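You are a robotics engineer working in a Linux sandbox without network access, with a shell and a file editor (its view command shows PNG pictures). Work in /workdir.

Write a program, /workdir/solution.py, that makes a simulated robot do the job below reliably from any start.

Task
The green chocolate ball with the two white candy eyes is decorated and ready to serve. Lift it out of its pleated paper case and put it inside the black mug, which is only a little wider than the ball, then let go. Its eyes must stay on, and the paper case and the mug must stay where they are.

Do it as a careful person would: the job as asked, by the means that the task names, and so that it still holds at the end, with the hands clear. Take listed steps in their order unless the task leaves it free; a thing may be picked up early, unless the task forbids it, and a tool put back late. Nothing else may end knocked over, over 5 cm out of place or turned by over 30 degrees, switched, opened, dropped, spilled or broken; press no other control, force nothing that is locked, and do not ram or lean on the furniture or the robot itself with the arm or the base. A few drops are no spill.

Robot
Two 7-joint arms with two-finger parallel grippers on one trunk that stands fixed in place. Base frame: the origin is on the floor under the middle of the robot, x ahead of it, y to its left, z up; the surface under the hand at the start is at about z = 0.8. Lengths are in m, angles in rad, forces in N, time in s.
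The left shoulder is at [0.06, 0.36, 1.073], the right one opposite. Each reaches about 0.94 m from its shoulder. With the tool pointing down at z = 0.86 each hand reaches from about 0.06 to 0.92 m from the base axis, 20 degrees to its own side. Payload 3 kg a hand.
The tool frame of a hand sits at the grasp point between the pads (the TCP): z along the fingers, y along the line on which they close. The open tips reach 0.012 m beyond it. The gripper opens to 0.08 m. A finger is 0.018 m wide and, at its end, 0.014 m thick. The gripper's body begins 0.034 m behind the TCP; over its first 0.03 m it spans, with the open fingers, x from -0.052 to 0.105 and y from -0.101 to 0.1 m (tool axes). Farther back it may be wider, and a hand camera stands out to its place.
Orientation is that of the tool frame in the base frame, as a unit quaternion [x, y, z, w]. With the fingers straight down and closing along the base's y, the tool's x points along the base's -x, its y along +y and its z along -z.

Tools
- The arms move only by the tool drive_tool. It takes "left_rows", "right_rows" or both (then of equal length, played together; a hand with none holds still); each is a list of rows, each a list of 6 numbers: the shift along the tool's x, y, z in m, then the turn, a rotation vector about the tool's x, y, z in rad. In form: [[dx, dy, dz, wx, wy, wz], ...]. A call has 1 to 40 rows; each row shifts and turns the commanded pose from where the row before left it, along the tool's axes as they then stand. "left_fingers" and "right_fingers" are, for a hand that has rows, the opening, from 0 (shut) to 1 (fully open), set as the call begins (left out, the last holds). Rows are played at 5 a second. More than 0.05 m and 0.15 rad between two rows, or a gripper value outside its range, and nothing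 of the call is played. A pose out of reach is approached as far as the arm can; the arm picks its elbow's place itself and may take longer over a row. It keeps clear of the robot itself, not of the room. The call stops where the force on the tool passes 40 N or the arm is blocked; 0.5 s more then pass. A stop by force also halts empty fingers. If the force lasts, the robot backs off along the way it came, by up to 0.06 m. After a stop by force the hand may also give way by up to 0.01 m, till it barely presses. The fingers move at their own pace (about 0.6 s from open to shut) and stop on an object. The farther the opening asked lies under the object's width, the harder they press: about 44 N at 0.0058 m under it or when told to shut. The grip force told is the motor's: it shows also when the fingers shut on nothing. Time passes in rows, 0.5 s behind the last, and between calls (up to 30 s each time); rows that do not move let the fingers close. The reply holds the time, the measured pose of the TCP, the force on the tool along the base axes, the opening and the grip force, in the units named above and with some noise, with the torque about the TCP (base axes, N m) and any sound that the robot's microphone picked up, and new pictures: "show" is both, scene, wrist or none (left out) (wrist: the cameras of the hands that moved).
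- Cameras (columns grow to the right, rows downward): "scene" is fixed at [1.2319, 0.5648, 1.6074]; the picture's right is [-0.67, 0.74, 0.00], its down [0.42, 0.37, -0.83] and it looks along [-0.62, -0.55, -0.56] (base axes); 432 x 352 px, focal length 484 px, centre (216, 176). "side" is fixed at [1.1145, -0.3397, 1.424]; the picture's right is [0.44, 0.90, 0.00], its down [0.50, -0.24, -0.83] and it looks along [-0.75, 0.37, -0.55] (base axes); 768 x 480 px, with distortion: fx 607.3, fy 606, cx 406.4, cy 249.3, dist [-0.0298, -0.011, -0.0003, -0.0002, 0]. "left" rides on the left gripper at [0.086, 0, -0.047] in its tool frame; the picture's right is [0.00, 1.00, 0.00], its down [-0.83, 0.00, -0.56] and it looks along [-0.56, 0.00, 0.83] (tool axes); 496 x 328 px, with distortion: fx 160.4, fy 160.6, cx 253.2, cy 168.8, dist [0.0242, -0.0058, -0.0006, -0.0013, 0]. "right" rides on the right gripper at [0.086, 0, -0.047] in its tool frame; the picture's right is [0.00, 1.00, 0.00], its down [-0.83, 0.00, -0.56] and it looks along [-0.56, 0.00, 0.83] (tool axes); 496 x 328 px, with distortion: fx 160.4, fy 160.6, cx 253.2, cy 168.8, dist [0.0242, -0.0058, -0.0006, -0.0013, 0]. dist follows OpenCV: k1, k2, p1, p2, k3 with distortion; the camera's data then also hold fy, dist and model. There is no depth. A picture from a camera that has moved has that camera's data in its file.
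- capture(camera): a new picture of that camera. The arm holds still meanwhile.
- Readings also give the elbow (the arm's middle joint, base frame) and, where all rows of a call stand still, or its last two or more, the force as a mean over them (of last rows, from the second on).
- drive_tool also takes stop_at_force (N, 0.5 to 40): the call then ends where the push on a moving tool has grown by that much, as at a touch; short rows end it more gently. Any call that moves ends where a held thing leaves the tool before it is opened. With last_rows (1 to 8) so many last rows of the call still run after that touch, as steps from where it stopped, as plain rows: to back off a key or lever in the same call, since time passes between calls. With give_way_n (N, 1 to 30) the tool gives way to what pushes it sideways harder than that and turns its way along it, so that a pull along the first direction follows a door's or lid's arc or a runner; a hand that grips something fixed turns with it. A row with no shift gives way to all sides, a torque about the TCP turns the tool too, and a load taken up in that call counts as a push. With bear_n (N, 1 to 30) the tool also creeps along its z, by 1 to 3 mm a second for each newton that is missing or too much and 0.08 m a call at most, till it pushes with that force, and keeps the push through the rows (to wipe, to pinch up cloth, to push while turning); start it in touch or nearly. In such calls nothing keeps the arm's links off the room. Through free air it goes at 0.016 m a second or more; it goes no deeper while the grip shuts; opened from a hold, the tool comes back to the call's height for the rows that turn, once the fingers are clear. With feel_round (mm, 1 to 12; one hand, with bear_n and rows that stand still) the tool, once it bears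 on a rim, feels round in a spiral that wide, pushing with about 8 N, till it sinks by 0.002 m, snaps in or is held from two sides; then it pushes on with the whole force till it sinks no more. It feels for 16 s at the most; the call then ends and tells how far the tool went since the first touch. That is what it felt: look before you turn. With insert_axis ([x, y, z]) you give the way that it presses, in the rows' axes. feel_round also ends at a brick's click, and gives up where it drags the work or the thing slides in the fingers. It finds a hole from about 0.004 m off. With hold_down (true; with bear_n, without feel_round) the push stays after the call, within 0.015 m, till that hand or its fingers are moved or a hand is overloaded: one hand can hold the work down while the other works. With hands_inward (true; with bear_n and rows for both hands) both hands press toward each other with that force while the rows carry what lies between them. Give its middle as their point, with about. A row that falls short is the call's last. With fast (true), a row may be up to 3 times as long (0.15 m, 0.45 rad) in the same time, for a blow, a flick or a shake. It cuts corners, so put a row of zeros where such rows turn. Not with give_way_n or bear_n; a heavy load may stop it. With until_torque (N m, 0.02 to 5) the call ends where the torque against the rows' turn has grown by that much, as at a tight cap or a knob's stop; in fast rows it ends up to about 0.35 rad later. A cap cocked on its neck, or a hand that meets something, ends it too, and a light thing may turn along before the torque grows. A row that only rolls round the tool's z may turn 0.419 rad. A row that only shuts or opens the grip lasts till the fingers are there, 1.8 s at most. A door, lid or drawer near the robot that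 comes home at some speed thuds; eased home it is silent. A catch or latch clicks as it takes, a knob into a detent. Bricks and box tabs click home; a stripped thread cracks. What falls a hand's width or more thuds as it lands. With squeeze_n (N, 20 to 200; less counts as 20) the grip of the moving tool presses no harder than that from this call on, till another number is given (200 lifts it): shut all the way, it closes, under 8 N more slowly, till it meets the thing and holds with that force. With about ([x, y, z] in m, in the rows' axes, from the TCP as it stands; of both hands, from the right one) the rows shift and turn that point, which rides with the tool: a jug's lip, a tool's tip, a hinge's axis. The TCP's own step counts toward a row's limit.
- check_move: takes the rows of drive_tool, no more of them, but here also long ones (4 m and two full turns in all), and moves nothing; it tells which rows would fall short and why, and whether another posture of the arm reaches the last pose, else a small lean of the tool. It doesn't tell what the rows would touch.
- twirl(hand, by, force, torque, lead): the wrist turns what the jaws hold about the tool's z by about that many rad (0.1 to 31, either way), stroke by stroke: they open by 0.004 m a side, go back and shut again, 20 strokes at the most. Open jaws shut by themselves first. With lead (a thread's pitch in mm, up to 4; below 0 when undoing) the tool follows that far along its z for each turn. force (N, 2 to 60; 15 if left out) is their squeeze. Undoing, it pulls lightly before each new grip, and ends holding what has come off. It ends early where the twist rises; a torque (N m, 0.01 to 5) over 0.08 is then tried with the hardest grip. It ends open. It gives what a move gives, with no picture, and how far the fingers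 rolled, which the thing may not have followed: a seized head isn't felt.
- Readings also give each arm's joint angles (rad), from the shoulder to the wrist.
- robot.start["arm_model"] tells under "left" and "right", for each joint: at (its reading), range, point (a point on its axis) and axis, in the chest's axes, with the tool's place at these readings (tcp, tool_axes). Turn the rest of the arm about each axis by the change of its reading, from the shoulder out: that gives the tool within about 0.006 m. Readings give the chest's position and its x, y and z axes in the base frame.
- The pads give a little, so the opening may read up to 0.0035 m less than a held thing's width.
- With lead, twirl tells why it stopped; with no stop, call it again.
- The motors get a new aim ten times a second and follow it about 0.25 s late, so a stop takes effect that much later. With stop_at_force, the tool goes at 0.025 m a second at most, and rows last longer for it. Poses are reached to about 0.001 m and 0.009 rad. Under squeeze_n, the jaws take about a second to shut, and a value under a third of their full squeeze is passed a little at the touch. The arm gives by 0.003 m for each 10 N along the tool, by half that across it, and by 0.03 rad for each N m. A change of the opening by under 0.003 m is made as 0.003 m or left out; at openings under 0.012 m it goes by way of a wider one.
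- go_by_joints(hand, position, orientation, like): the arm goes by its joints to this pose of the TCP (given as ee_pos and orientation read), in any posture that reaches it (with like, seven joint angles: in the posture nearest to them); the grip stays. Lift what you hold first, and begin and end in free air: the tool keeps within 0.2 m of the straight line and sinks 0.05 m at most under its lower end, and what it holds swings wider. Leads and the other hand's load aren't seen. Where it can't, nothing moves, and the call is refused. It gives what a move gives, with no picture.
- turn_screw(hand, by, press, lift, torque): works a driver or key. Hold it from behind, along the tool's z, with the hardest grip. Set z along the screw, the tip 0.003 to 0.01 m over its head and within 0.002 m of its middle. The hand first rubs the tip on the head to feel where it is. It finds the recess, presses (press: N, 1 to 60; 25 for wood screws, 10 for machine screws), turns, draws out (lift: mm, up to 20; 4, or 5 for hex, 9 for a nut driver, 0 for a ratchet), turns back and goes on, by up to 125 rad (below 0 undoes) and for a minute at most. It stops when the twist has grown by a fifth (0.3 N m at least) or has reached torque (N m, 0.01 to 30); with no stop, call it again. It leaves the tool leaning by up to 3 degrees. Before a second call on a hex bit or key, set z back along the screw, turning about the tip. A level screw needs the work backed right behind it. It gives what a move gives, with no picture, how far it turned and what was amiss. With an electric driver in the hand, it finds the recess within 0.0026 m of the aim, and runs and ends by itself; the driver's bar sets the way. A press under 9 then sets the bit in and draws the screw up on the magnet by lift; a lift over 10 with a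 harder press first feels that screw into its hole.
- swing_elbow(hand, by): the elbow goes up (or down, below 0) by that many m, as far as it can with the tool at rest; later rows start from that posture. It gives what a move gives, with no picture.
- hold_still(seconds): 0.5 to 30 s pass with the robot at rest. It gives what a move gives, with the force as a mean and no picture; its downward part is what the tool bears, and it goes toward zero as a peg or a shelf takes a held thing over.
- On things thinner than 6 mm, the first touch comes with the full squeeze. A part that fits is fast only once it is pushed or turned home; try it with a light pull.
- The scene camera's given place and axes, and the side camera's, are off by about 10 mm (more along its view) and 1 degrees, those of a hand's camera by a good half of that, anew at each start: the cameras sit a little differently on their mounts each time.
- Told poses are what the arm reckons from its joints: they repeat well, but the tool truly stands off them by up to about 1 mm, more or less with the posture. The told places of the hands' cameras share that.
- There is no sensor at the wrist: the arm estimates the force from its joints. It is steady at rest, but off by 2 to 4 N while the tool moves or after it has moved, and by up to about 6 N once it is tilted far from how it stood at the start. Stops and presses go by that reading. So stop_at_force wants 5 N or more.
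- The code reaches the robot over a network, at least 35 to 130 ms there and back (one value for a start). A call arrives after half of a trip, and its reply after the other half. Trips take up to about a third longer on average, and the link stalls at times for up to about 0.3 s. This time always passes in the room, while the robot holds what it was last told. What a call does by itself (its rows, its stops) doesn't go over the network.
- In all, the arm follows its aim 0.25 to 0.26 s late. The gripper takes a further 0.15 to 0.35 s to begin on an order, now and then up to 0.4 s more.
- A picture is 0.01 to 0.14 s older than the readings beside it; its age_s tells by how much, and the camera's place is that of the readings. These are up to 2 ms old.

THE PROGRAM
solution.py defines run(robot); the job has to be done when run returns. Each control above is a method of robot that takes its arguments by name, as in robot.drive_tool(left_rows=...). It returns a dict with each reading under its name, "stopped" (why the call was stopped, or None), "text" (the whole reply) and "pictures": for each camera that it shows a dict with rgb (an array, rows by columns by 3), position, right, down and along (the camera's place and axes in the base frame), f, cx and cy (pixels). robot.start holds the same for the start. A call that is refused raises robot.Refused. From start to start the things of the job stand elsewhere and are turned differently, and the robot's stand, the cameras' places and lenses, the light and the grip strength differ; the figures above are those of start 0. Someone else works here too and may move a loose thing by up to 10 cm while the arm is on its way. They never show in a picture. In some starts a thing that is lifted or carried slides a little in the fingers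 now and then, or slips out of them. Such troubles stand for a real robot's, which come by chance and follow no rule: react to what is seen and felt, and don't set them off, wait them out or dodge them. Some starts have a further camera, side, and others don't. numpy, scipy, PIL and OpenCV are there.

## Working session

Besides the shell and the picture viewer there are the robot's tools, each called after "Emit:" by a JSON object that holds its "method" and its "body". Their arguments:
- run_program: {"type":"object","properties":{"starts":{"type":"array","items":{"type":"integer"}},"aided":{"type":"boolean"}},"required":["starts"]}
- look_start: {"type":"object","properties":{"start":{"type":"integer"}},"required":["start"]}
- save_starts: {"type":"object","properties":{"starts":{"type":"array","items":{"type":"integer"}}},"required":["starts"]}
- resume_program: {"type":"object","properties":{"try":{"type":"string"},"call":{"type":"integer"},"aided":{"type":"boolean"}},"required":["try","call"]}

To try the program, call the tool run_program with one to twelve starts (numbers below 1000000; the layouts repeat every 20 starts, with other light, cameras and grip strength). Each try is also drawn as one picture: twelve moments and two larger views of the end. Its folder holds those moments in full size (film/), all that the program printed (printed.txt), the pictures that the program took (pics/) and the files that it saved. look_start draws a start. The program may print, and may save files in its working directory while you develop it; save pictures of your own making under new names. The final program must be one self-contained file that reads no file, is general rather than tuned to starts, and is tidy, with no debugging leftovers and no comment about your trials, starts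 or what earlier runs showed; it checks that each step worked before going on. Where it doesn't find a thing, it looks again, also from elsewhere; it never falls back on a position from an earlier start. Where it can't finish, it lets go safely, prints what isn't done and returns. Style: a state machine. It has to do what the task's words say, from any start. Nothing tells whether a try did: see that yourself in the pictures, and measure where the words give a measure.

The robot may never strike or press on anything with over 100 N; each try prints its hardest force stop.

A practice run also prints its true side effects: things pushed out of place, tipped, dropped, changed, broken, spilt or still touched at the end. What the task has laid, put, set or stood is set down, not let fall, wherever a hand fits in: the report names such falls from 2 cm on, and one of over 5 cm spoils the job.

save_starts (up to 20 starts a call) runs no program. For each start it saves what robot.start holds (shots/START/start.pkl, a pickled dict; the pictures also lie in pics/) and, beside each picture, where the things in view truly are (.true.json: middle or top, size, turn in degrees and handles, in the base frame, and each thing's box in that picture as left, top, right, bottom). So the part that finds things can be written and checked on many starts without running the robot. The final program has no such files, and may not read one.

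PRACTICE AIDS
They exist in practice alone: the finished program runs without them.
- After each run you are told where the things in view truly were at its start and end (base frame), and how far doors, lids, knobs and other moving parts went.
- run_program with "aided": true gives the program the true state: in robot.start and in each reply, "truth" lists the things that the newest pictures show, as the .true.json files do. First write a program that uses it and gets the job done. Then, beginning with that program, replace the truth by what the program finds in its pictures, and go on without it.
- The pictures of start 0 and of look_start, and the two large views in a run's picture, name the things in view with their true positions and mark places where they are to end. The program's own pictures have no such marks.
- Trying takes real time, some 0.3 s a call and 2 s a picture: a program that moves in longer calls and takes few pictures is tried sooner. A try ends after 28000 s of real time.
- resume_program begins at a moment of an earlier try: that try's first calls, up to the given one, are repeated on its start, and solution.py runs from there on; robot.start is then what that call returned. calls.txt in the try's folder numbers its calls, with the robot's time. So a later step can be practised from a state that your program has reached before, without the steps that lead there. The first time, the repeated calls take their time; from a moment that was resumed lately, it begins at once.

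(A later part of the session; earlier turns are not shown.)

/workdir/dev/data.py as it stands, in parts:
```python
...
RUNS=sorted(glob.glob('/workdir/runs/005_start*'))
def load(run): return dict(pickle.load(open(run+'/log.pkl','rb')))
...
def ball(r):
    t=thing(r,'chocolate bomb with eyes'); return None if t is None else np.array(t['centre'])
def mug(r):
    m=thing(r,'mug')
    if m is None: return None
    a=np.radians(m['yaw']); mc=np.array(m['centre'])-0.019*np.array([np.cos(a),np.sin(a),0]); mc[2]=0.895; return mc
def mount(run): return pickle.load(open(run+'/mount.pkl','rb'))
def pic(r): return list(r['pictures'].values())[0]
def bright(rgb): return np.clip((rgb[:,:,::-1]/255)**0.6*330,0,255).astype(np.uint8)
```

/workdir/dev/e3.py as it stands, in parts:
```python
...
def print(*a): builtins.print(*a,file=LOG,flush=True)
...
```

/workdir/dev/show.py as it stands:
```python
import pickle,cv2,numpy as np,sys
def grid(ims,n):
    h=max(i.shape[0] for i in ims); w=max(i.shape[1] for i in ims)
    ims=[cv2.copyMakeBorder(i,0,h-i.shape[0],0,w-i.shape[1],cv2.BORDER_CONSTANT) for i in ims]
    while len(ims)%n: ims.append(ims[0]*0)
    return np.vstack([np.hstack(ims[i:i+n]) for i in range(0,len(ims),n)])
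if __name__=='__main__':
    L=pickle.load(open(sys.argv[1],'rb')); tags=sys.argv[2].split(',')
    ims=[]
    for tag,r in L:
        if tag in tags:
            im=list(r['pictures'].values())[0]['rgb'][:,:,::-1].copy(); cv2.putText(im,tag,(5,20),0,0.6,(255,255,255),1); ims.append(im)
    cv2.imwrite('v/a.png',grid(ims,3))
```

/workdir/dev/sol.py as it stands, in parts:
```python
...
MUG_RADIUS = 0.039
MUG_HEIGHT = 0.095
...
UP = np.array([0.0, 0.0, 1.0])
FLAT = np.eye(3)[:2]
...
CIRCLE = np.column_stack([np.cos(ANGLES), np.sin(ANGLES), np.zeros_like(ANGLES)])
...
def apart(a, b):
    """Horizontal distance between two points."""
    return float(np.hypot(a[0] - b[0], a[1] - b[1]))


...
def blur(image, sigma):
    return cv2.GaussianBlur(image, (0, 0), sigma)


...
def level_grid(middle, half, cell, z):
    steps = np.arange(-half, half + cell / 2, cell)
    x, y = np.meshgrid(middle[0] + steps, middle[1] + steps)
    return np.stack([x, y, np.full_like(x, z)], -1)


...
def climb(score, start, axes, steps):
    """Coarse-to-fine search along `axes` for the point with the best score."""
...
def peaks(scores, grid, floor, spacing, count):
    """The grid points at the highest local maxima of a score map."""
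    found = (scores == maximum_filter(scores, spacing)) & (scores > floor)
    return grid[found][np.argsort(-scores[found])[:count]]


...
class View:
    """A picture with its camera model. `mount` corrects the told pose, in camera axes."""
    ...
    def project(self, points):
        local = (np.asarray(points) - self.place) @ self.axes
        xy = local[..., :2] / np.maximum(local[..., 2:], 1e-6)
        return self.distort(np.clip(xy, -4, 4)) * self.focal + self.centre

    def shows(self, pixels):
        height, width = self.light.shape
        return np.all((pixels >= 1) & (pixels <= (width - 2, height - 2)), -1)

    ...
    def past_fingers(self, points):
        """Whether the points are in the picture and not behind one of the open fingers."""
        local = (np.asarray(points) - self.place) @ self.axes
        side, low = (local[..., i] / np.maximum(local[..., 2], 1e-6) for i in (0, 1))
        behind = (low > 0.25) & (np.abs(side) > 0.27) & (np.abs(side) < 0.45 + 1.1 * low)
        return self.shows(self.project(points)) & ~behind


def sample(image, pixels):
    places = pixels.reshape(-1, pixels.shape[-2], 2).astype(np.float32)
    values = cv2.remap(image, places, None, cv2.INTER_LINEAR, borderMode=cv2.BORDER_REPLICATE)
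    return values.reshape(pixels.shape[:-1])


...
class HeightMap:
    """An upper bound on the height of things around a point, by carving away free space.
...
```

```bash
cd /workdir; cat src/2_calib.py; cat src/3_find.py
```

```text
# ---------------------------------------------------------------- calibration

def table_texture(view, grid):
    """The table's pattern as seen from straight above, and where it can be trusted."""
    flat = sample(view.shade, view.project(grid))
    steep = unit(grid - view.place)[..., 2] < -0.5
    return blur(flat, 0.6) - blur(flat, 5), view.past_fingers(grid) & steep


def match_patch(source, target, u, v, half, search):
    """The shift in cells at which the patch of `source` at (u, v) is found in `target`."""
    reach = half + search
    score = cv2.matchTemplate(target[v - reach:v + reach + 1, u - reach:u + reach + 1],
                              source[v - half:v + half + 1, u - half:u + half + 1],
                              cv2.TM_CCOEFF_NORMED)
    _, best, _, (i, j) = cv2.minMaxLoc(score)
    if best < 0.75 or not (0 < i < 2 * search and 0 < j < 2 * search):
        return None
    fine = [0.5 * (before - after) / min(before - 2 * at + after, -1e-9)
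            for before, at, after in (score[j, i - 1:i + 2], score[j - 1:j + 2, i])]
    return np.array([i - search + fine[0], j - search + fine[1], 0.0])


def match_table(views, middle, search, cell=0.0015, half=13):
    """For pairs of views, the rays (in camera axes) toward the same spots of the table."""
    grid = level_grid(middle, 0.3, cell, middle[2])
    textures, usable = [], []
    for view in views:
        texture, valid = table_texture(view, grid)
        textures.append(texture)
        usable.append(cv2.erode(valid.astype(np.uint8), np.ones((2 * half + 9,) * 2)))
    inner = np.zeros_like(usable[0])
    inner[half + search:-half - search, half + search:-half - search] = 1
    pairs = []
    for a in range(len(views) - 1):
        corners = cv2.goodFeaturesToTrack(textures[a], 150, 0.03, 10,
                                          mask=usable[a] * inner, blockSize=11)
        corners = [] if corners is None else corners[:, 0].astype(int)
        for b in range(a + 1, len(views)):
            spots = []
            for u, v in corners:
                if usable[b][v, u]:
                    shift = match_patch(textures[a], textures[b], u, v, half, search)
                    if shift is not None:
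                        spots.append((grid[v, u], grid[v, u] + cell * shift))
            if len(spots) >= 8:
                spots = np.array(spots)
                pairs.append([(i, (spots[:, k] - views[i].place) @ views[i].axes)
                              for k, i in enumerate((a, b))])
    return pairs


def calibrate(views, middle):
    """The camera's mount error and the table's height that make the views agree, or None.

    Each view also gets a small error of its own, for the arm's reckoning.
    """
    spread = np.r_[[0.007] * 3, [0.012] * 3, 0.002, np.tile([0.0004] * 3 + [0.0008] * 3, len(views))]
    unknown = np.zeros(len(spread))

    def apply(values):
        for view, own in zip(views, values[7:].reshape(-1, 6)):
            view.set_mount(values[:6] + own)
        return TABLE_GUESS + values[6]

    def spots(index, rays, z):
        view = views[index]
        rays = rays @ view.axes.T
        return view.place[:2] + rays[:, :2] * (z - view.place[2]) / rays[:, 2:]

    def gaps(values):
        z = apply(values)
        return np.concatenate([spots(*first, z) - spots(*second, z) for first, second in pairs])

    def residuals(values):
        return np.r_[(gaps(values) * weight).ravel(), values / spread]

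    for search, tolerance in ((22, 0.002), (5, 0.0005), (4, 0.0004)):
        pairs = match_table(views, at_height(middle, apply(unknown)), search)
        if len(pairs) < len(views):
            return None
        for _ in range(3):
            miss = np.linalg.norm(gaps(unknown), axis=1, keepdims=True)
            weight = 1000 / (1 + (miss / max(tolerance, np.median(miss))) ** 2)
            unknown = least_squares(residuals, unknown, x_scale=spread, max_nfev=4).x
    if np.median(np.linalg.norm(gaps(unknown), axis=1)) > 0.001:
        return None
    return unknown[:6], TABLE_GUESS + unknown[6]


# ---------------------------------------------------------------- the ball

def ball_colour(view, centres):
    """How well green fills the outline of a ball at each centre and ends there (at most 1)."""
    def share(pixels):
        return (np.clip(10 * sample(view.green, pixels) - 0.2, 0, 1) * view.shows(pixels)).mean(1)

    inside = [view.outline(centres, k * BALL_RADIUS)[:, ::4] for k in (0.3, 0.6, 0.8)]
    around = view.outline(centres, 1.25 * BALL_RADIUS)[:, ::2]
    return share(np.concatenate(inside, 1)) - 0.7 * share(around)


def ball_edge(view, centres, colour_weight):
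    """How much of the outline of a ball at each centre lies on an edge (at most 1)."""
    band = max(1.1 * view.pixel_size(centres), 0.0007)
    inner, outer = (view.outline(centres, BALL_OUTLINE + k * band) for k in (-1, 1))
    step = sample(view.shade, outer) - sample(view.shade, inner)
    fade = sample(view.green, inner) - sample(view.green, outer)
    edge = np.tanh(3 * np.maximum(step, -0.5 * step) + colour_weight * fade)
    return (edge * view.shows(outer)).mean(1)


def mean_over(views, score):
    return lambda centres: np.mean([score(view, centres) for view in views], 0)


def green_balls(view, table):
    """Places on the table where the view shows something green and round, best first."""
    grid = level_grid(view.place, 0.9, 0.005, table + BALL_RADIUS)
    pixels = view.project(grid)
    green = np.clip(10 * sample(view.green, pixels) - 0.2, 0, 1) * view.shows(pixels)
    found = [climb(lambda c: ball_colour(view, c), start, FLAT, (0.005, 0.0015))
             for start in peaks(blur(green.astype(np.float32), 3), grid, 0.25, 9, 16)]
    places = []
    for place, score in sorted(found, key=lambda item: -item[1]):
        if score > 0.25 and all(apart(place, other) > 0.03 for other in places):
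            places.append(place)
    return places


def fit_ball(views, guess, axes):
    """The ball's centre near `guess`, moved along `axes`, and how green it is in each view."""
    centre, _ = climb(mean_over(views, ball_colour), guess, axes, (0.005, 0.0015))
    edge = mean_over(views, lambda view, centres: ball_edge(view, centres, 12))
    centre, _ = climb(edge, centre, axes, (0.0009, 0.0003))
    return centre, [float(ball_colour(view, centre)[0]) for view in views]


def fit_held_ball(view, guess, closing_axis):
    """The centre of the ball between the fingers, and the share of its outline that is seen."""
    def edge(centres):
        return ball_edge(view, centres, 0)

    ray = unit(guess - view.place)
    down = np.cross(ray, closing_axis)
    centre, _ = climb(edge, guess, [down, 2 * ray], (0.002, 0.001))
    return climb(edge, centre, [down, 2.5 * ray, closing_axis], (0.0005, 0.0002))


def find_eyes(views, centre, facing=0.3, agree=2):
    """Directions from the ball's centre to the pale spots that the views agree on."""
    directions = sphere_directions(3000)
    points = centre + (BALL_RADIUS + 0.003) * directions
    paleness = np.full((len(views), len(points)), np.nan)
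    for row, view in zip(paleness, views):
        seen = (np.sum(unit(view.place - points) * directions, 1) > facing) & view.past_fingers(points)
        if seen.sum() > 50:
            shade = sample(view.shade, view.project(points[seen]))
            row[seen] = np.clip(shade - np.percentile(shade, 35), 0, 1.2)
    count = np.isfinite(paleness).sum(0)
    ordered = np.sort(np.nan_to_num(paleness, nan=9.0), 0)
    typical = ordered[(np.maximum(count, 1) - 1) // 2, np.arange(len(points))]
    directions, typical = directions[count >= agree], typical[count >= agree]
    nearness = directions @ directions.T
    spot = nearness > np.cos(EYE_RADIUS / BALL_RADIUS)
    ring = (nearness > np.cos(2.2 * EYE_RADIUS / BALL_RADIUS)) & ~spot
    contrast = (spot @ typical / np.maximum(spot.sum(1), 12)
                - 0.7 * ring @ typical / np.maximum(ring.sum(1), 1))
    eyes = []
    while len(eyes) < 2 and contrast.size and contrast.max() > EYE_MIN:
        best = np.argmax(contrast)
        eyes.append(directions[best]); DBG.append(round(float(contrast[best]),2))
        contrast[nearness[best] > np.cos(2 * EYE_RADIUS / BALL_RADIUS)] = 0
    return eyes
EYE_MIN=0.05; DBG=[]

# ---------------------------------------------------------------- the mug

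def lip_match(view, centres, hidden=None):
    """How well a pale lip in a dark line runs round each centre (at most 1)."""
    band = max(0.9 * view.pixel_size(centres), 0.0007)
    rings = [view.project(centres[:, None] + (MUG_LIP + k * band) * CIRCLE) for k in (-3, -1, 1, 3)]
    inside, lip, glaze, outside = (sample(view.shade, ring) for ring in rings)
    match = (2 * np.tanh(4 * (lip - glaze)) + np.tanh(4 * (lip - inside))
             + np.tanh(4 * (outside - glaze))) / 4
    seen = view.shows(rings[3])
    if hidden is not None:
        seen &= sample(hidden, rings[1]) < 0.5
    return (match * seen).sum(1) / np.maximum(seen.sum(1), len(CIRCLE) / 2)


def find_mug(view, table, hidden=None, near=None):
    """The middle of the mug's mouth and the strength of the match, or None."""
    cell = 0.0015
    grid = level_grid(view.place if near is None else near, 0.6 if near is None else 0.2,
                      cell, table + MUG_HEIGHT)
    pixels = view.project(grid)
    seen = view.shows(pixels)
    if hidden is not None:
        seen &= sample(hidden, pixels) < 0.5
    shade = sample(view.shade, pixels)
    ridges = (np.tanh(8 * (shade - blur(shade, 2))) * seen).astype(np.float32)
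    radius = np.linalg.norm(level_grid((0, 0), 0.045, cell, 0.0), axis=-1)
    lip, glaze = (np.exp(-((radius - MUG_LIP - k * cell) / cell) ** 2) for k in (-1, 1))
    response = cv2.filter2D(ridges, -1, lip / lip.sum() - glaze / glaze.sum())
    best = None
    for start in peaks(response, grid, 0.05, 9, 12):
        centre, score = climb(lambda c: lip_match(view, c, hidden), start, FLAT, (0.0007, 0.0002))
        mouth = view.project(centre + np.concatenate([k * MUG_RADIUS * CIRCLE for k in (0.4, 0.7)]))
        dark = np.median(sample(view.light, mouth)) < 0.8
        DBG.append((round(score,2),centre,np.median(sample(view.light, mouth))))
        if dark and score > MUG_MIN and (best is None or score > best[1]):
            best = centre, score
    return best
MUG_MIN=0.05

# ---------------------------------------------------------------- what stands around

class HeightMap:
    """An upper bound on the height of things around a point, by carving away free space.

    Space is free where a camera looks through it at a spot that has the table's colour
    and shows the same pattern from another side.
    """

    CELL = 0.008
    HALF = 0.28

    def __init__(self, views, middle, table):
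        self.table = table
        self.corner = np.array(middle[:2]) - self.HALF
        cell, half = 0.003, 0.75
        bare = self.bare_table(views, level_grid(middle, half, cell, table))
        columns = level_grid(middle, self.HALF, self.CELL, table)
        self.heights = np.zeros(columns.shape[:2])
        solid = np.ones(self.heights.shape, bool)
        for height in np.arange(0.005, TALLEST, 0.01):
            for view, mask in zip(views, bare):
                rays = columns + height * UP - view.place
                if rays[0, 0, 2] < -0.02:
                    spots = view.place[:2] + rays[..., :2] * (table - view.place[2]) / rays[..., 2:]
                    solid &= sample(mask, (spots - middle[:2] + half) / cell) < 0.5
            self.heights[solid] = height + 0.005

    @staticmethod
    def bare_table(views, grid):
        """For each view, where on the grid it sees the table itself."""
        patterns, plausible = [], []
        for view in views:
            pixels = view.project(grid)
            shade = sample(view.shade, pixels)
            patterns.append(blur(shade, 1) - blur(shade, 4))
            plausible.append(view.past_fingers(grid) & (blur(shade, 2.5) > -1.5)
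                             & (np.abs(blur(sample(view.tint, pixels), 1.5)) < 0.05))
        energy = [blur(pattern ** 2, 3) for pattern in patterns]
        masks = []
        for a, pattern in enumerate(patterns):
            agreed = np.zeros(pattern.shape, bool)
            for b, other in enumerate(patterns):
                if b != a:
                    difference = blur((pattern - other) ** 2, 3)
                    agreed |= plausible[b] & (difference < 0.3 * (energy[a] + energy[b]) + 0.0004)
            mask = cv2.morphologyEx((agreed & plausible[a]).astype(np.uint8), cv2.MORPH_OPEN, np.ones((5, 5)))
            mask[[0, -1]] = mask[:, [0, -1]] = 0
            masks.append(mask.astype(np.float32))
        return masks

    def top(self, points):
        """The height of what stands under each point; outside the map, the table's."""
        cells = np.round((points[..., :2] - self.corner) / self.CELL).astype(int)
        inside = np.all((cells >= 0) & (cells < len(self.heights)), -1)
        cells = np.clip(cells, 0, len(self.heights) - 1)
        return self.table + self.heights[cells[..., 1], cells[..., 0]] * inside
```

```bash
cd /workdir; cat dev/lib.py dev/e3.py dev/data.py dev/t8.py
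```

```text
import numpy as np, pickle
from scipy.spatial.transform import Rotation as Rot
DOWN = np.diag([-1.0, 1.0, -1.0])
def attitude(yaw, lean=0.0):
    return Rot.from_euler('ZY', [yaw, -lean]).as_matrix() @ DOWN
class Arm:
    def __init__(s, robot, side):
        s.robot, s.side = robot, side; s.last = robot.start; s.log=[]
    @property
    def p(s): return np.array(s.last[s.side+'_ee_pos'])
    @property
    def R(s): return Rot.from_quat(s.last[s.side+'_orientation']).as_matrix()
    def rows(s, p, R, step=0.03, turn=0.1):
        p0, R0 = s.p, s.R
        w = Rot.from_matrix(R0.T @ R).as_rotvec()
        n = int(max(1, np.ceil(np.linalg.norm(p-p0)/step), np.ceil(np.linalg.norm(w)/turn)))
        out=[]
        for i in range(n):
            Ri = R0 @ Rot.from_rotvec(w*i/n).as_matrix()
            out.append([float(v) for v in np.r_[Ri.T @ (p-p0)/n, w/n]])
        return out
    def drive(s, rows, fingers=None, **k):
        k[s.side+'_rows']=rows
        if fingers is not None: k[s.side+'_fingers']=fingers
        s.last = s.robot.drive_tool(**k); return s.last
    def go(s, p, R, step=0.03, **k):
        p=np.array(p,float)
        r=s.drive(s.rows(p,R,step), **k)
        print('go',np.round(p,4),'err',np.round((s.p-p)*1e3,1),np.round(Rot.from_matrix(s.R@R.T).as_rotvec(),4),r['stopped'],r[s.side+'_force'],r[s.side+'_opening'],r[s.side+'_grasp_force'],r['clock'])
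        return r
    def shot(s, tag, cam=None):
        r=s.robot.capture(camera=cam or s.side); r={**{k:v for k,v in s.last.items() if k!='pictures'},**r}
        s.log.append((tag,r)); pickle.dump(s.log,open('log.pkl','wb')); return r
import builtins
LOG=open('log.txt','w')
def print(*a): builtins.print(*a,file=LOG,flush=True)
CAM=np.array([0.086,0,-0.047]); ALONG=np.array([-0.563,0,0.827])
def att(yaw,lean=0,roll=0): return Rot.from_euler('ZYX',[yaw,-lean,roll]).as_matrix()@DOWN
def reach_att(p):
    d=p[:2]-[0.06,0.36]; yaw=np.arctan2(d[1],d[0]); r=np.hypot(*d)
    for a in np.arange(0,0.6,0.02):
        h=p[2]+0.207*np.cos(a)-0.088*np.sin(a)-1.073
        if np.hypot(r-0.088*np.cos(a)-0.207*np.sin(a),h)<0.705: break
    return yaw,a
def run(robot):
    K={}
    def upd(r):
        for t in r['truth']: K[t['name']]=t
    def ball(): return np.array(K['chocolate bomb with eyes']['centre'])
    def mug():
        m=K['mug']; a=np.radians(m['yaw']); mc=np.array(m['centre'])-0.019*np.array([np.cos(a),np.sin(a),0]); mc[2]=0.895; return mc
    upd(robot.start)
    dz=[-0.008,-0.005,-0.002,0.0,0.004,0.008][int(round(robot.start['left_ee_pos'][0]*1e4))%6]; print('DZ',dz)
    L=Arm(robot,'left'); Rr=Arm(robot,'right')
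    def shot(tag,cam=None):
        r=L.shot(tag,cam); upd(r); print('  ',tag,'ball',ball(),'rel',np.round(L.R.T@(ball()-L.p)*1e3),'mug',np.round(mug(),3),'case',K.get('paper case of the bomb with eyes',{}).get('centre')); return r
    Rr.go([0.35,-0.55,1.2],attitude(0)); L.last=Rr.last
    L.go([0.42,0.0,1.17],att(0,-0.08),step=0.04); shot('c0'); shot('scene','scene')
    b=ball(); 
    for i,(yaw,lean,roll,back,h) in enumerate([(1.0,0.1,0,0.12,0.34),(0,-0.1,-0.4,0.10,0.30),(-1.4,0.1,0,0.10,0.32),(-2.8,-0.4,0,0.05,0.30)]):
        tgt=b+[-back,0,-0.033]
        R=att(yaw,lean,roll); a=R@ALONG
        c=tgt-a*(h/-a[2])
        L.go(c-R@CAM,R,step=0.04); shot(f'c{i+1}')
    for k in range(3):
        b=ball(); yaw,a=reach_att(b+[0,0,0.012]); R=att(yaw,a); print('lean',yaw,a)
        L.go(b-R[:,2]*0.15,R); shot('b15')
        if np.linalg.norm(ball()-b)>0.003: continue
        L.go(b-R[:,2]*0.065,R); shot('b6')
        if np.linalg.norm(ball()-b)<0.003: break
    L.go(b-R[:,2]*0.012+[0,0,dz],R,step=0.01,stop_at_force=8); shot('b0')
    r=L.drive([[0]*6]*6,fingers=0.0,squeeze_n=20); shot('grip')
    r=L.go(L.p+[0,0,0.04],R,step=0.01); shot('lift')
    r=L.go(L.p+[0,0,0.07],R); shot('lift2')
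    mc=mug(); yaw,a=reach_att(mc); R=att(yaw,a)
    if L.last['left_opening']>0.05: L.go(mc+[0,0,0.095],R); shot('over')
    mc=mug()
    if L.last['left_opening']>0.05: L.go(mc+[0,0,0.055],R); shot('over2')
    if L.last['left_opening']>0.05:
        off=ball()-L.p; off[2]=0
        r=L.go(mug()-off+[0,0,0.010],R,step=0.01,stop_at_force=6,last_rows=1) if 0 else L.go(mug()-off+[0,0,0.0135],R,step=0.01,stop_at_force=6); shot('in')
        r=L.drive([[0]*6]*4,fingers=0.9); print(r['text'][-300:]); shot('rel')
    else:
        print('LOST',L.last['text']); shot('lost','scene'); L.last=robot.hold_still(seconds=2); shot('lost1','scene'); L.last=robot.hold_still(seconds=4); shot('lost2','scene')
    L.go(L.p+[0,0,0.1],L.R); shot('up')
    R2=att(yaw,0); r=L.go(mc+[0,0,0.15]-R2@CAM,R2); shot('up2')
    print('EYES',[(K[k]['centre'],K[k]['tilt']) for k in K if 'eye of' in k])
import sys,pickle,time,glob,os; sys.path.insert(0,'/workdir/dev')
import numpy as np, cv2
from show import grid
np.set_printoptions(precision=1,suppress=True,linewidth=200)
RUNS=sorted(glob.glob('/workdir/runs/005_start*'))
def load(run): return dict(pickle.load(open(run+'/log.pkl','rb')))
def thing(r,name):
    for t in r['truth']:
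        if t['name']==name: return t
def ball(r):
    t=thing(r,'chocolate bomb with eyes'); return None if t is None else np.array(t['centre'])
def mug(r):
    m=thing(r,'mug')
    if m is None: return None
    a=np.radians(m['yaw']); mc=np.array(m['centre'])-0.019*np.array([np.cos(a),np.sin(a),0]); mc[2]=0.895; return mc
def mount(run): return pickle.load(open(run+'/mount.pkl','rb'))
def pic(r): return list(r['pictures'].values())[0]
def bright(rgb): return np.clip((rgb[:,:,::-1]/255)**0.6*330,0,255).astype(np.uint8)
from data import *
import sol; from sol import *
ims=[]
for run in RUNS:
    L=load(run); m=mount(run); b=ball(L['b6']); t=mug(L['over'])
    V={k:View(pic(r),m) for k,r in L.items() if 'left' in r['pictures']}
    v0=View(pic(L['c0']),np.zeros(6))
    t0=time.time(); C=green_balls(v0,0.8); t1=time.time()
    five=[V[k] for k in('c0','c1','c2','c3','c4')]
    print(run[-2:],'cands',[(np.round((c-b)[:2]*1e3).astype(int).tolist(),round(float(ball_colour(v0,c)[0]),2)) for c in C])
    for c in C[:2]:
        f,sc=fit_ball(five[1:],c,np.eye(3)); sol.DBG.clear(); e=find_eyes(five,f); print('    fit',(f-b)*1e3,np.array(sc)*100,sol.DBG,np.array(e).ravel()*34)
    o=[]
    for k in['c0','over','up2']:
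        sol.DBG.clear(); r=find_mug(V[k],0.8); 
        good=[d for d in sol.DBG if apart(d[1],t)<0.006]; bad=[d[0] for d in sol.DBG if apart(d[1],t)>0.02]
        o.append(f"{k} {max([d[0] for d in good],default=0)} L{good[0][2] if good else 0:.2f} vs {max(bad,default=0)} {(r[0]-t)[:2]*1e3 if r else None}")
    print('    mug',*o)
    t2=time.time(); H=HeightMap(five+[V['b15']],b,0.8); t3=time.time()
    ims.append(cv2.resize(cv2.applyColorMap((H.heights/0.21*255).astype(np.uint8),cv2.COLORMAP_JET),(284,284),interpolation=0))
print(t1-t0,t3-t2)
cv2.imwrite('v/a.png',grid(ims,6))
```

```bash
cd /workdir; cat dev/show.py; cat > dev/t9.py <<'E'
from data import *
ims=[]
for run in RUNS[:12]:
    L=load(run); ims.append(bright(pic(L['c0'])['rgb']))
cv2.imwrite('v/a.png',grid(ims,3))
E
PYTHONPATH=dev python dev/t9.py
```

```text
import pickle,cv2,numpy as np,sys
def grid(ims,n):
    h=max(i.shape[0] for i in ims); w=max(i.shape[1] for i in ims)
    ims=[cv2.copyMakeBorder(i,0,h-i.shape[0],0,w-i.shape[1],cv2.BORDER_CONSTANT) for i in ims]
    while len(ims)%n: ims.append(ims[0]*0)
    return np.vstack([np.hstack(ims[i:i+n]) for i in range(0,len(ims),n)])
if __name__=='__main__':
    L=pickle.load(open(sys.argv[1],'rb')); tags=sys.argv[2].split(',')
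    ims=[]
    for tag,r in L:
        if tag in tags:
            im=list(r['pictures'].values())[0]['rgb'][:,:,::-1].copy(); cv2.putText(im,tag,(5,20),0,0.6,(255,255,255),1); ims.append(im)
    cv2.imwrite('v/a.png',grid(ims,3))Traceback (most recent call last):
  File "/workdir/dev/t9.py", line 1, in <module>
    from data import *
  File "/workdir/dev/data.py", line 2, in <module>
    import numpy as np, cv2
ModuleNotFoundError: No module named 'cv2'
```

View /workdir/v/a.png

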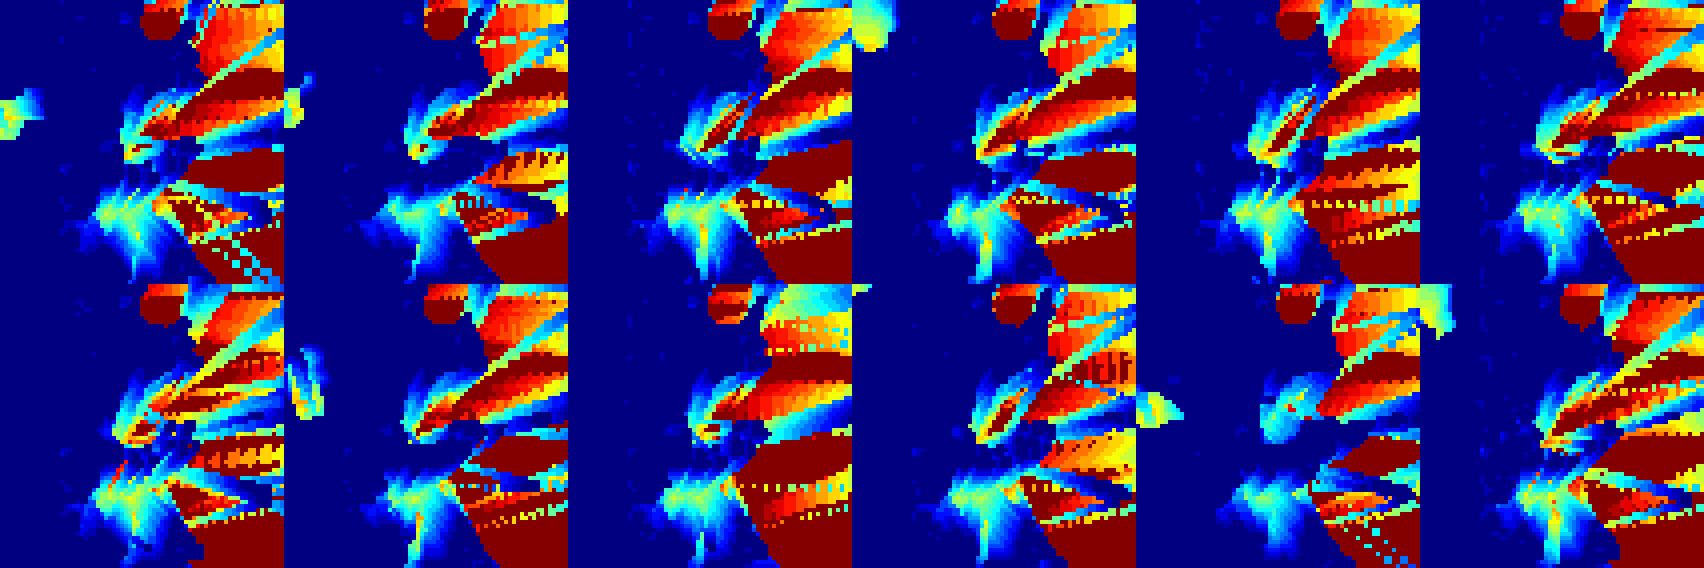

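View /workdir/start0/pics/000_side.png

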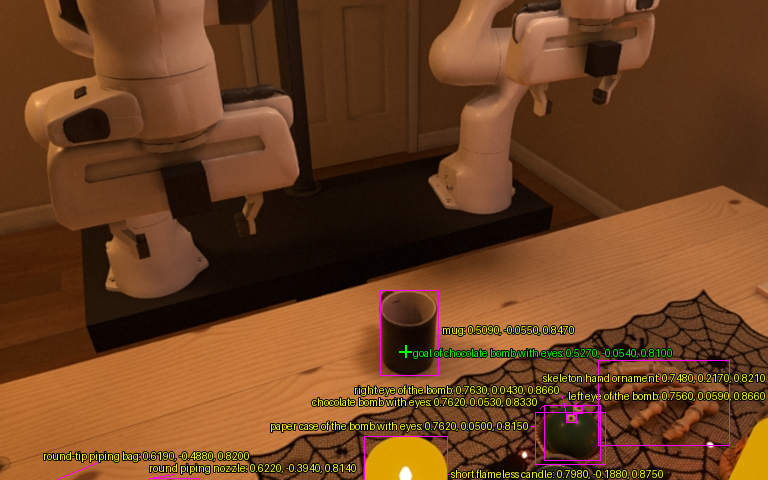

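```bash
cd /workdir; echo $PYTHONPATH; python dev/t9.py
```

```text
(no output)
```

View /workdir/v/a.png

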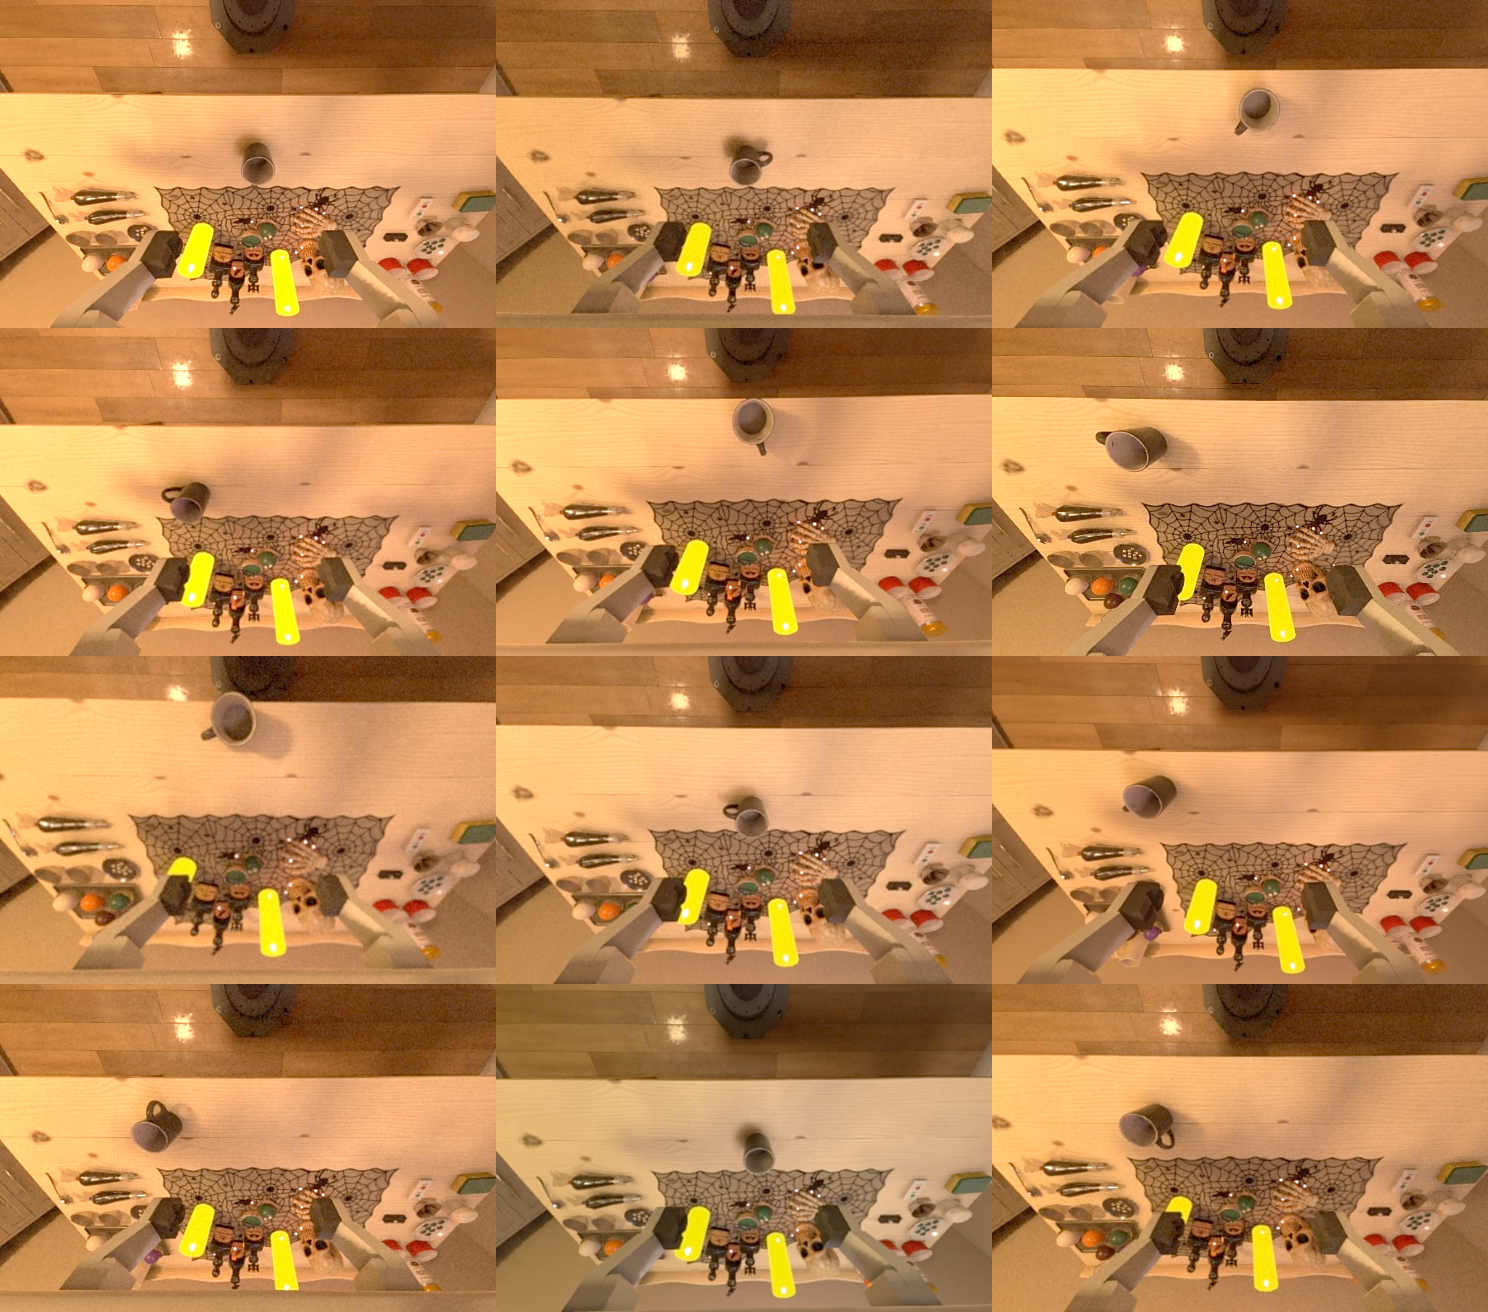

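```bash
cd /workdir; cat > dev/t10.py <<'E'
from data import *
import sol; from sol import *
def mug_shape(view, centres):
    """How much darker than its surroundings the silhouette of a mug at each centre is."""
    centres=np.atleast_2d(centres)
    drop=MUG_HEIGHT/(view.place[2]-centres[:,2:]+MUG_HEIGHT)
    # base seen in the plane of the rim
    base=centres+drop*(view.place-centres)*[1,1,0]
    ring=CIRCLE[::2]
    reach=np.maximum(MUG_RADIUS, 0)
    use_base=((base-centres)@ring.T > MUG_RADIUS*drop)[...,None]
    middle=np.where(use_base,base[:,None],centres[:,None]); radius=MUG_RADIUS*np.where(use_base,1-drop[:,None],1)
    def light(d):
        return sample(view.shade, view.project(middle+(radius+d)*ring))
    inner=np.minimum(light(-0.002),light(-0.006)); deep=light(-0.02); outer=light(0.005); far=light(0.015)
    seen=view.shows(view.project(middle+(radius+0.005)*ring))
    s=np.tanh(2*(outer-inner))+np.tanh(2*(far-deep))
    return (s*seen).mean(1)/2
def dark_mugs(view, table):
    grid=level_grid(view.place,0.7,0.006,table+MUG_HEIGHT)
    px=view.project(grid)
    dark=np.clip(2-2.5*sample(view.light,px),0,1).astype(np.float32)
    resp=(blur(dark,3)-blur(dark,9))*view.past_fingers(grid)
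    return sorted([climb(lambda c: mug_shape(view,c),s,FLAT,(0.006,0.0015)) for s in peaks(resp,grid,0.1,9,12)],key=lambda a:-a[1])
if __name__=='__main__':
  for run in RUNS:
    L=load(run); m=mount(run); t=mug(L['over']); o=[]
    for k in['c0','c1','c2','c3','c4','over','up2']:
        v=View(pic(L[k]),m); t0=time.time(); F=dark_mugs(v,0.8); dt=time.time()-t0
        g=[(s,apart(c,t)) for c,s in F if apart(c,t)<0.02]; b=[s for c,s in F if apart(c,t)>0.04]
        o.append(f"{k} {g[0][0] if g else 0:.2f}/{max(b,default=0):.2f} e{g[0][1]*1e3 if g else -1:.0f}")
    print(run[-2:],*o,sep=' | ')
  print(dt)
E
python dev/t10.py
```

```text
21 | c0 0.82/0.74 e11 | c1 0.92/0.74 e1 | c2 0.85/0.63 e4 | c3 0.00/0.67 e-1 | c4 0.00/0.60 e-1 | over 0.83/0.42 e12 | up2 0.67/0.67 e8
22 | c0 0.00/0.73 e-1 | c1 0.93/0.70 e3 | c2 0.00/0.68 e-1 | c3 0.00/0.69 e-1 | c4 0.00/0.66 e-1 | over 0.00/0.53 e-1 | up2 0.75/0.57 e11
23 | c0 0.77/0.73 e6 | c1 0.00/0.63 e-1 | c2 0.00/0.68 e-1 | c3 0.00/0.65 e-1 | c4 0.00/0.66 e-1 | over 0.92/0.69 e6 | up2 0.00/0.56 e-1
24 | c0 0.74/0.74 e15 | c1 0.80/0.63 e9 | c2 0.96/0.65 e2 | c3 0.00/0.67 e-1 | c4 0.00/0.63 e-1 | over 0.00/0.73 e-1 | up2 0.88/0.74 e3
25 | c0 0.59/0.65 e8 | c1 0.00/0.65 e-1 | c2 0.00/0.68 e-1 | c3 0.00/0.64 e-1 | c4 0.00/0.66 e-1 | over 0.61/0.68 e14 | up2 0.61/0.58 e17
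27 | c0 0.74/0.68 e8 | c1 0.00/0.68 e-1 | c2 0.00/0.67 e-1 | c3 0.00/0.71 e-1 | c4 0.00/0.63 e-1 | over 0.77/0.43 e14 | up2 0.00/0.48 e-1
28 | c0 0.65/0.62 e17 | c1 0.00/0.68 e-1 | c2 0.00/0.66 e-1 | c3 0.00/0.66 e-1 | c4 0.00/0.67 e-1 | over 0.66/0.66 e19 | up2 0.69/0.67 e13
30 | c0 0.00/0.69 e-1 | c1 0.89/0.68 e9 | c2 0.74/0.67 e9 | c3 0.00/0.67 e-1 | c4 0.88/0.64 e6 | over 0.00/0.51 e-1 | up2 0.61/0.67 e6
31 | c0 0.89/0.72 e2 | c1 0.00/0.62 e-1 | c2 0.00/0.71 e-1 | c3 0.00/0.65 e-1 | c4 0.00/0.66 e-1 | over 0.65/0.51 e9 | up2 0.70/0.70 e18
32 | c0 0.79/0.71 e11 | c1 0.00/0.76 e-1 | c2 0.00/0.70 e-1 | c3 0.00/0.66 e-1 | c4 0.00/0.67 e-1 | over 0.00/0.50 e-1 | up2 0.96/0.66 e1
33 | c0 0.00/0.73 e-1 | c1 0.92/0.68 e4 | c2 0.87/0.68 e2 | c3 0.00/0.69 e-1 | c4 0.86/0.65 e14 | over 0.00/0.59 e-1 | up2 0.67/0.73 e13
34 | c0 0.72/0.55 e18 | c1 0.00/0.70 e-1 | c2 0.00/0.65 e-1 | c3 0.00/0.70 e-1 | c4 0.00/0.65 e-1 | over 0.00/0.68 e-1 | up2 0.91/0.61 e5
0.037532806396484375
```

```bash
cd /workdir; cat > dev/t11.py <<'E'
from data import *
import sol; from sol import *
ims=[]
for run in RUNS[:6]:
    L=load(run); m=mount(run); b=ball(L['b6'])
    views=[View(pic(L[k]),m) for k in('c0','c1','c2','c3','c4','b15')]
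    H=HeightMap(views,b,0.8)
    t0=time.time()
    cols=level_grid(b,0.28,0.004,0.8); hs=np.arange(0.005,0.21,0.005)
    bound=cv2.resize(H.heights,cols.shape[:2],interpolation=0)
    cost=[]
    for h in hs:
        P=cols+h*UP; S=[];W=[]
        for v in views:
            px=v.project(P); S.append(np.stack([sample(v.shade,px),4*sample(v.tint,px)],-1)); W.append(v.past_fingers(P)&(v.place[2]-P[...,2]>0.04))
        S=np.array(S);W=np.array(W).astype(np.float32)
        D=[]
        for a in range(len(views)):
            for c in range(a):
                d=np.minimum(np.abs(S[a]-S[c]).sum(-1),0.6)
                D.append((d*W[a]*W[c],W[a]*W[c]))
        D=np.array(D); cost.append((blur(D[:,0].sum(0),1.2)+0.15)/(blur(D[:,1].sum(0),1.2)+0.5))
    cost=np.array(cost); cost[hs[:,None,None]>bound+0.006]=9
    best=cost.min(0); top=hs[cost.argmin(0)]*(bound>0)
    top2=np.where(cost<best+0.02,hs[:,None,None],0).max(0)*(bound>0)
    print(time.time()-t0)
    col=lambda x: cv2.resize(cv2.applyColorMap((x/0.21*255).astype(np.uint8),cv2.COLORMAP_JET),(284,284),interpolation=0)
    v=views[4]; rgb=bright(pic(L['c4'])['rgb']); px=v.project(level_grid(b,0.28,0.002,0.83)).astype(np.float32)
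    ims+=[cv2.remap(rgb,px,None,1),col(bound),col(top),col(top2),col(np.clip(best,0,0.4)/2)]
cv2.imwrite('v/a.png',grid(ims,5))
E
python dev/t11.py
```

```text
0.6486825942993164
0.6303761005401611
0.6234133243560791
0.6230034828186035
0.6301913261413574
0.6162056922912598
```

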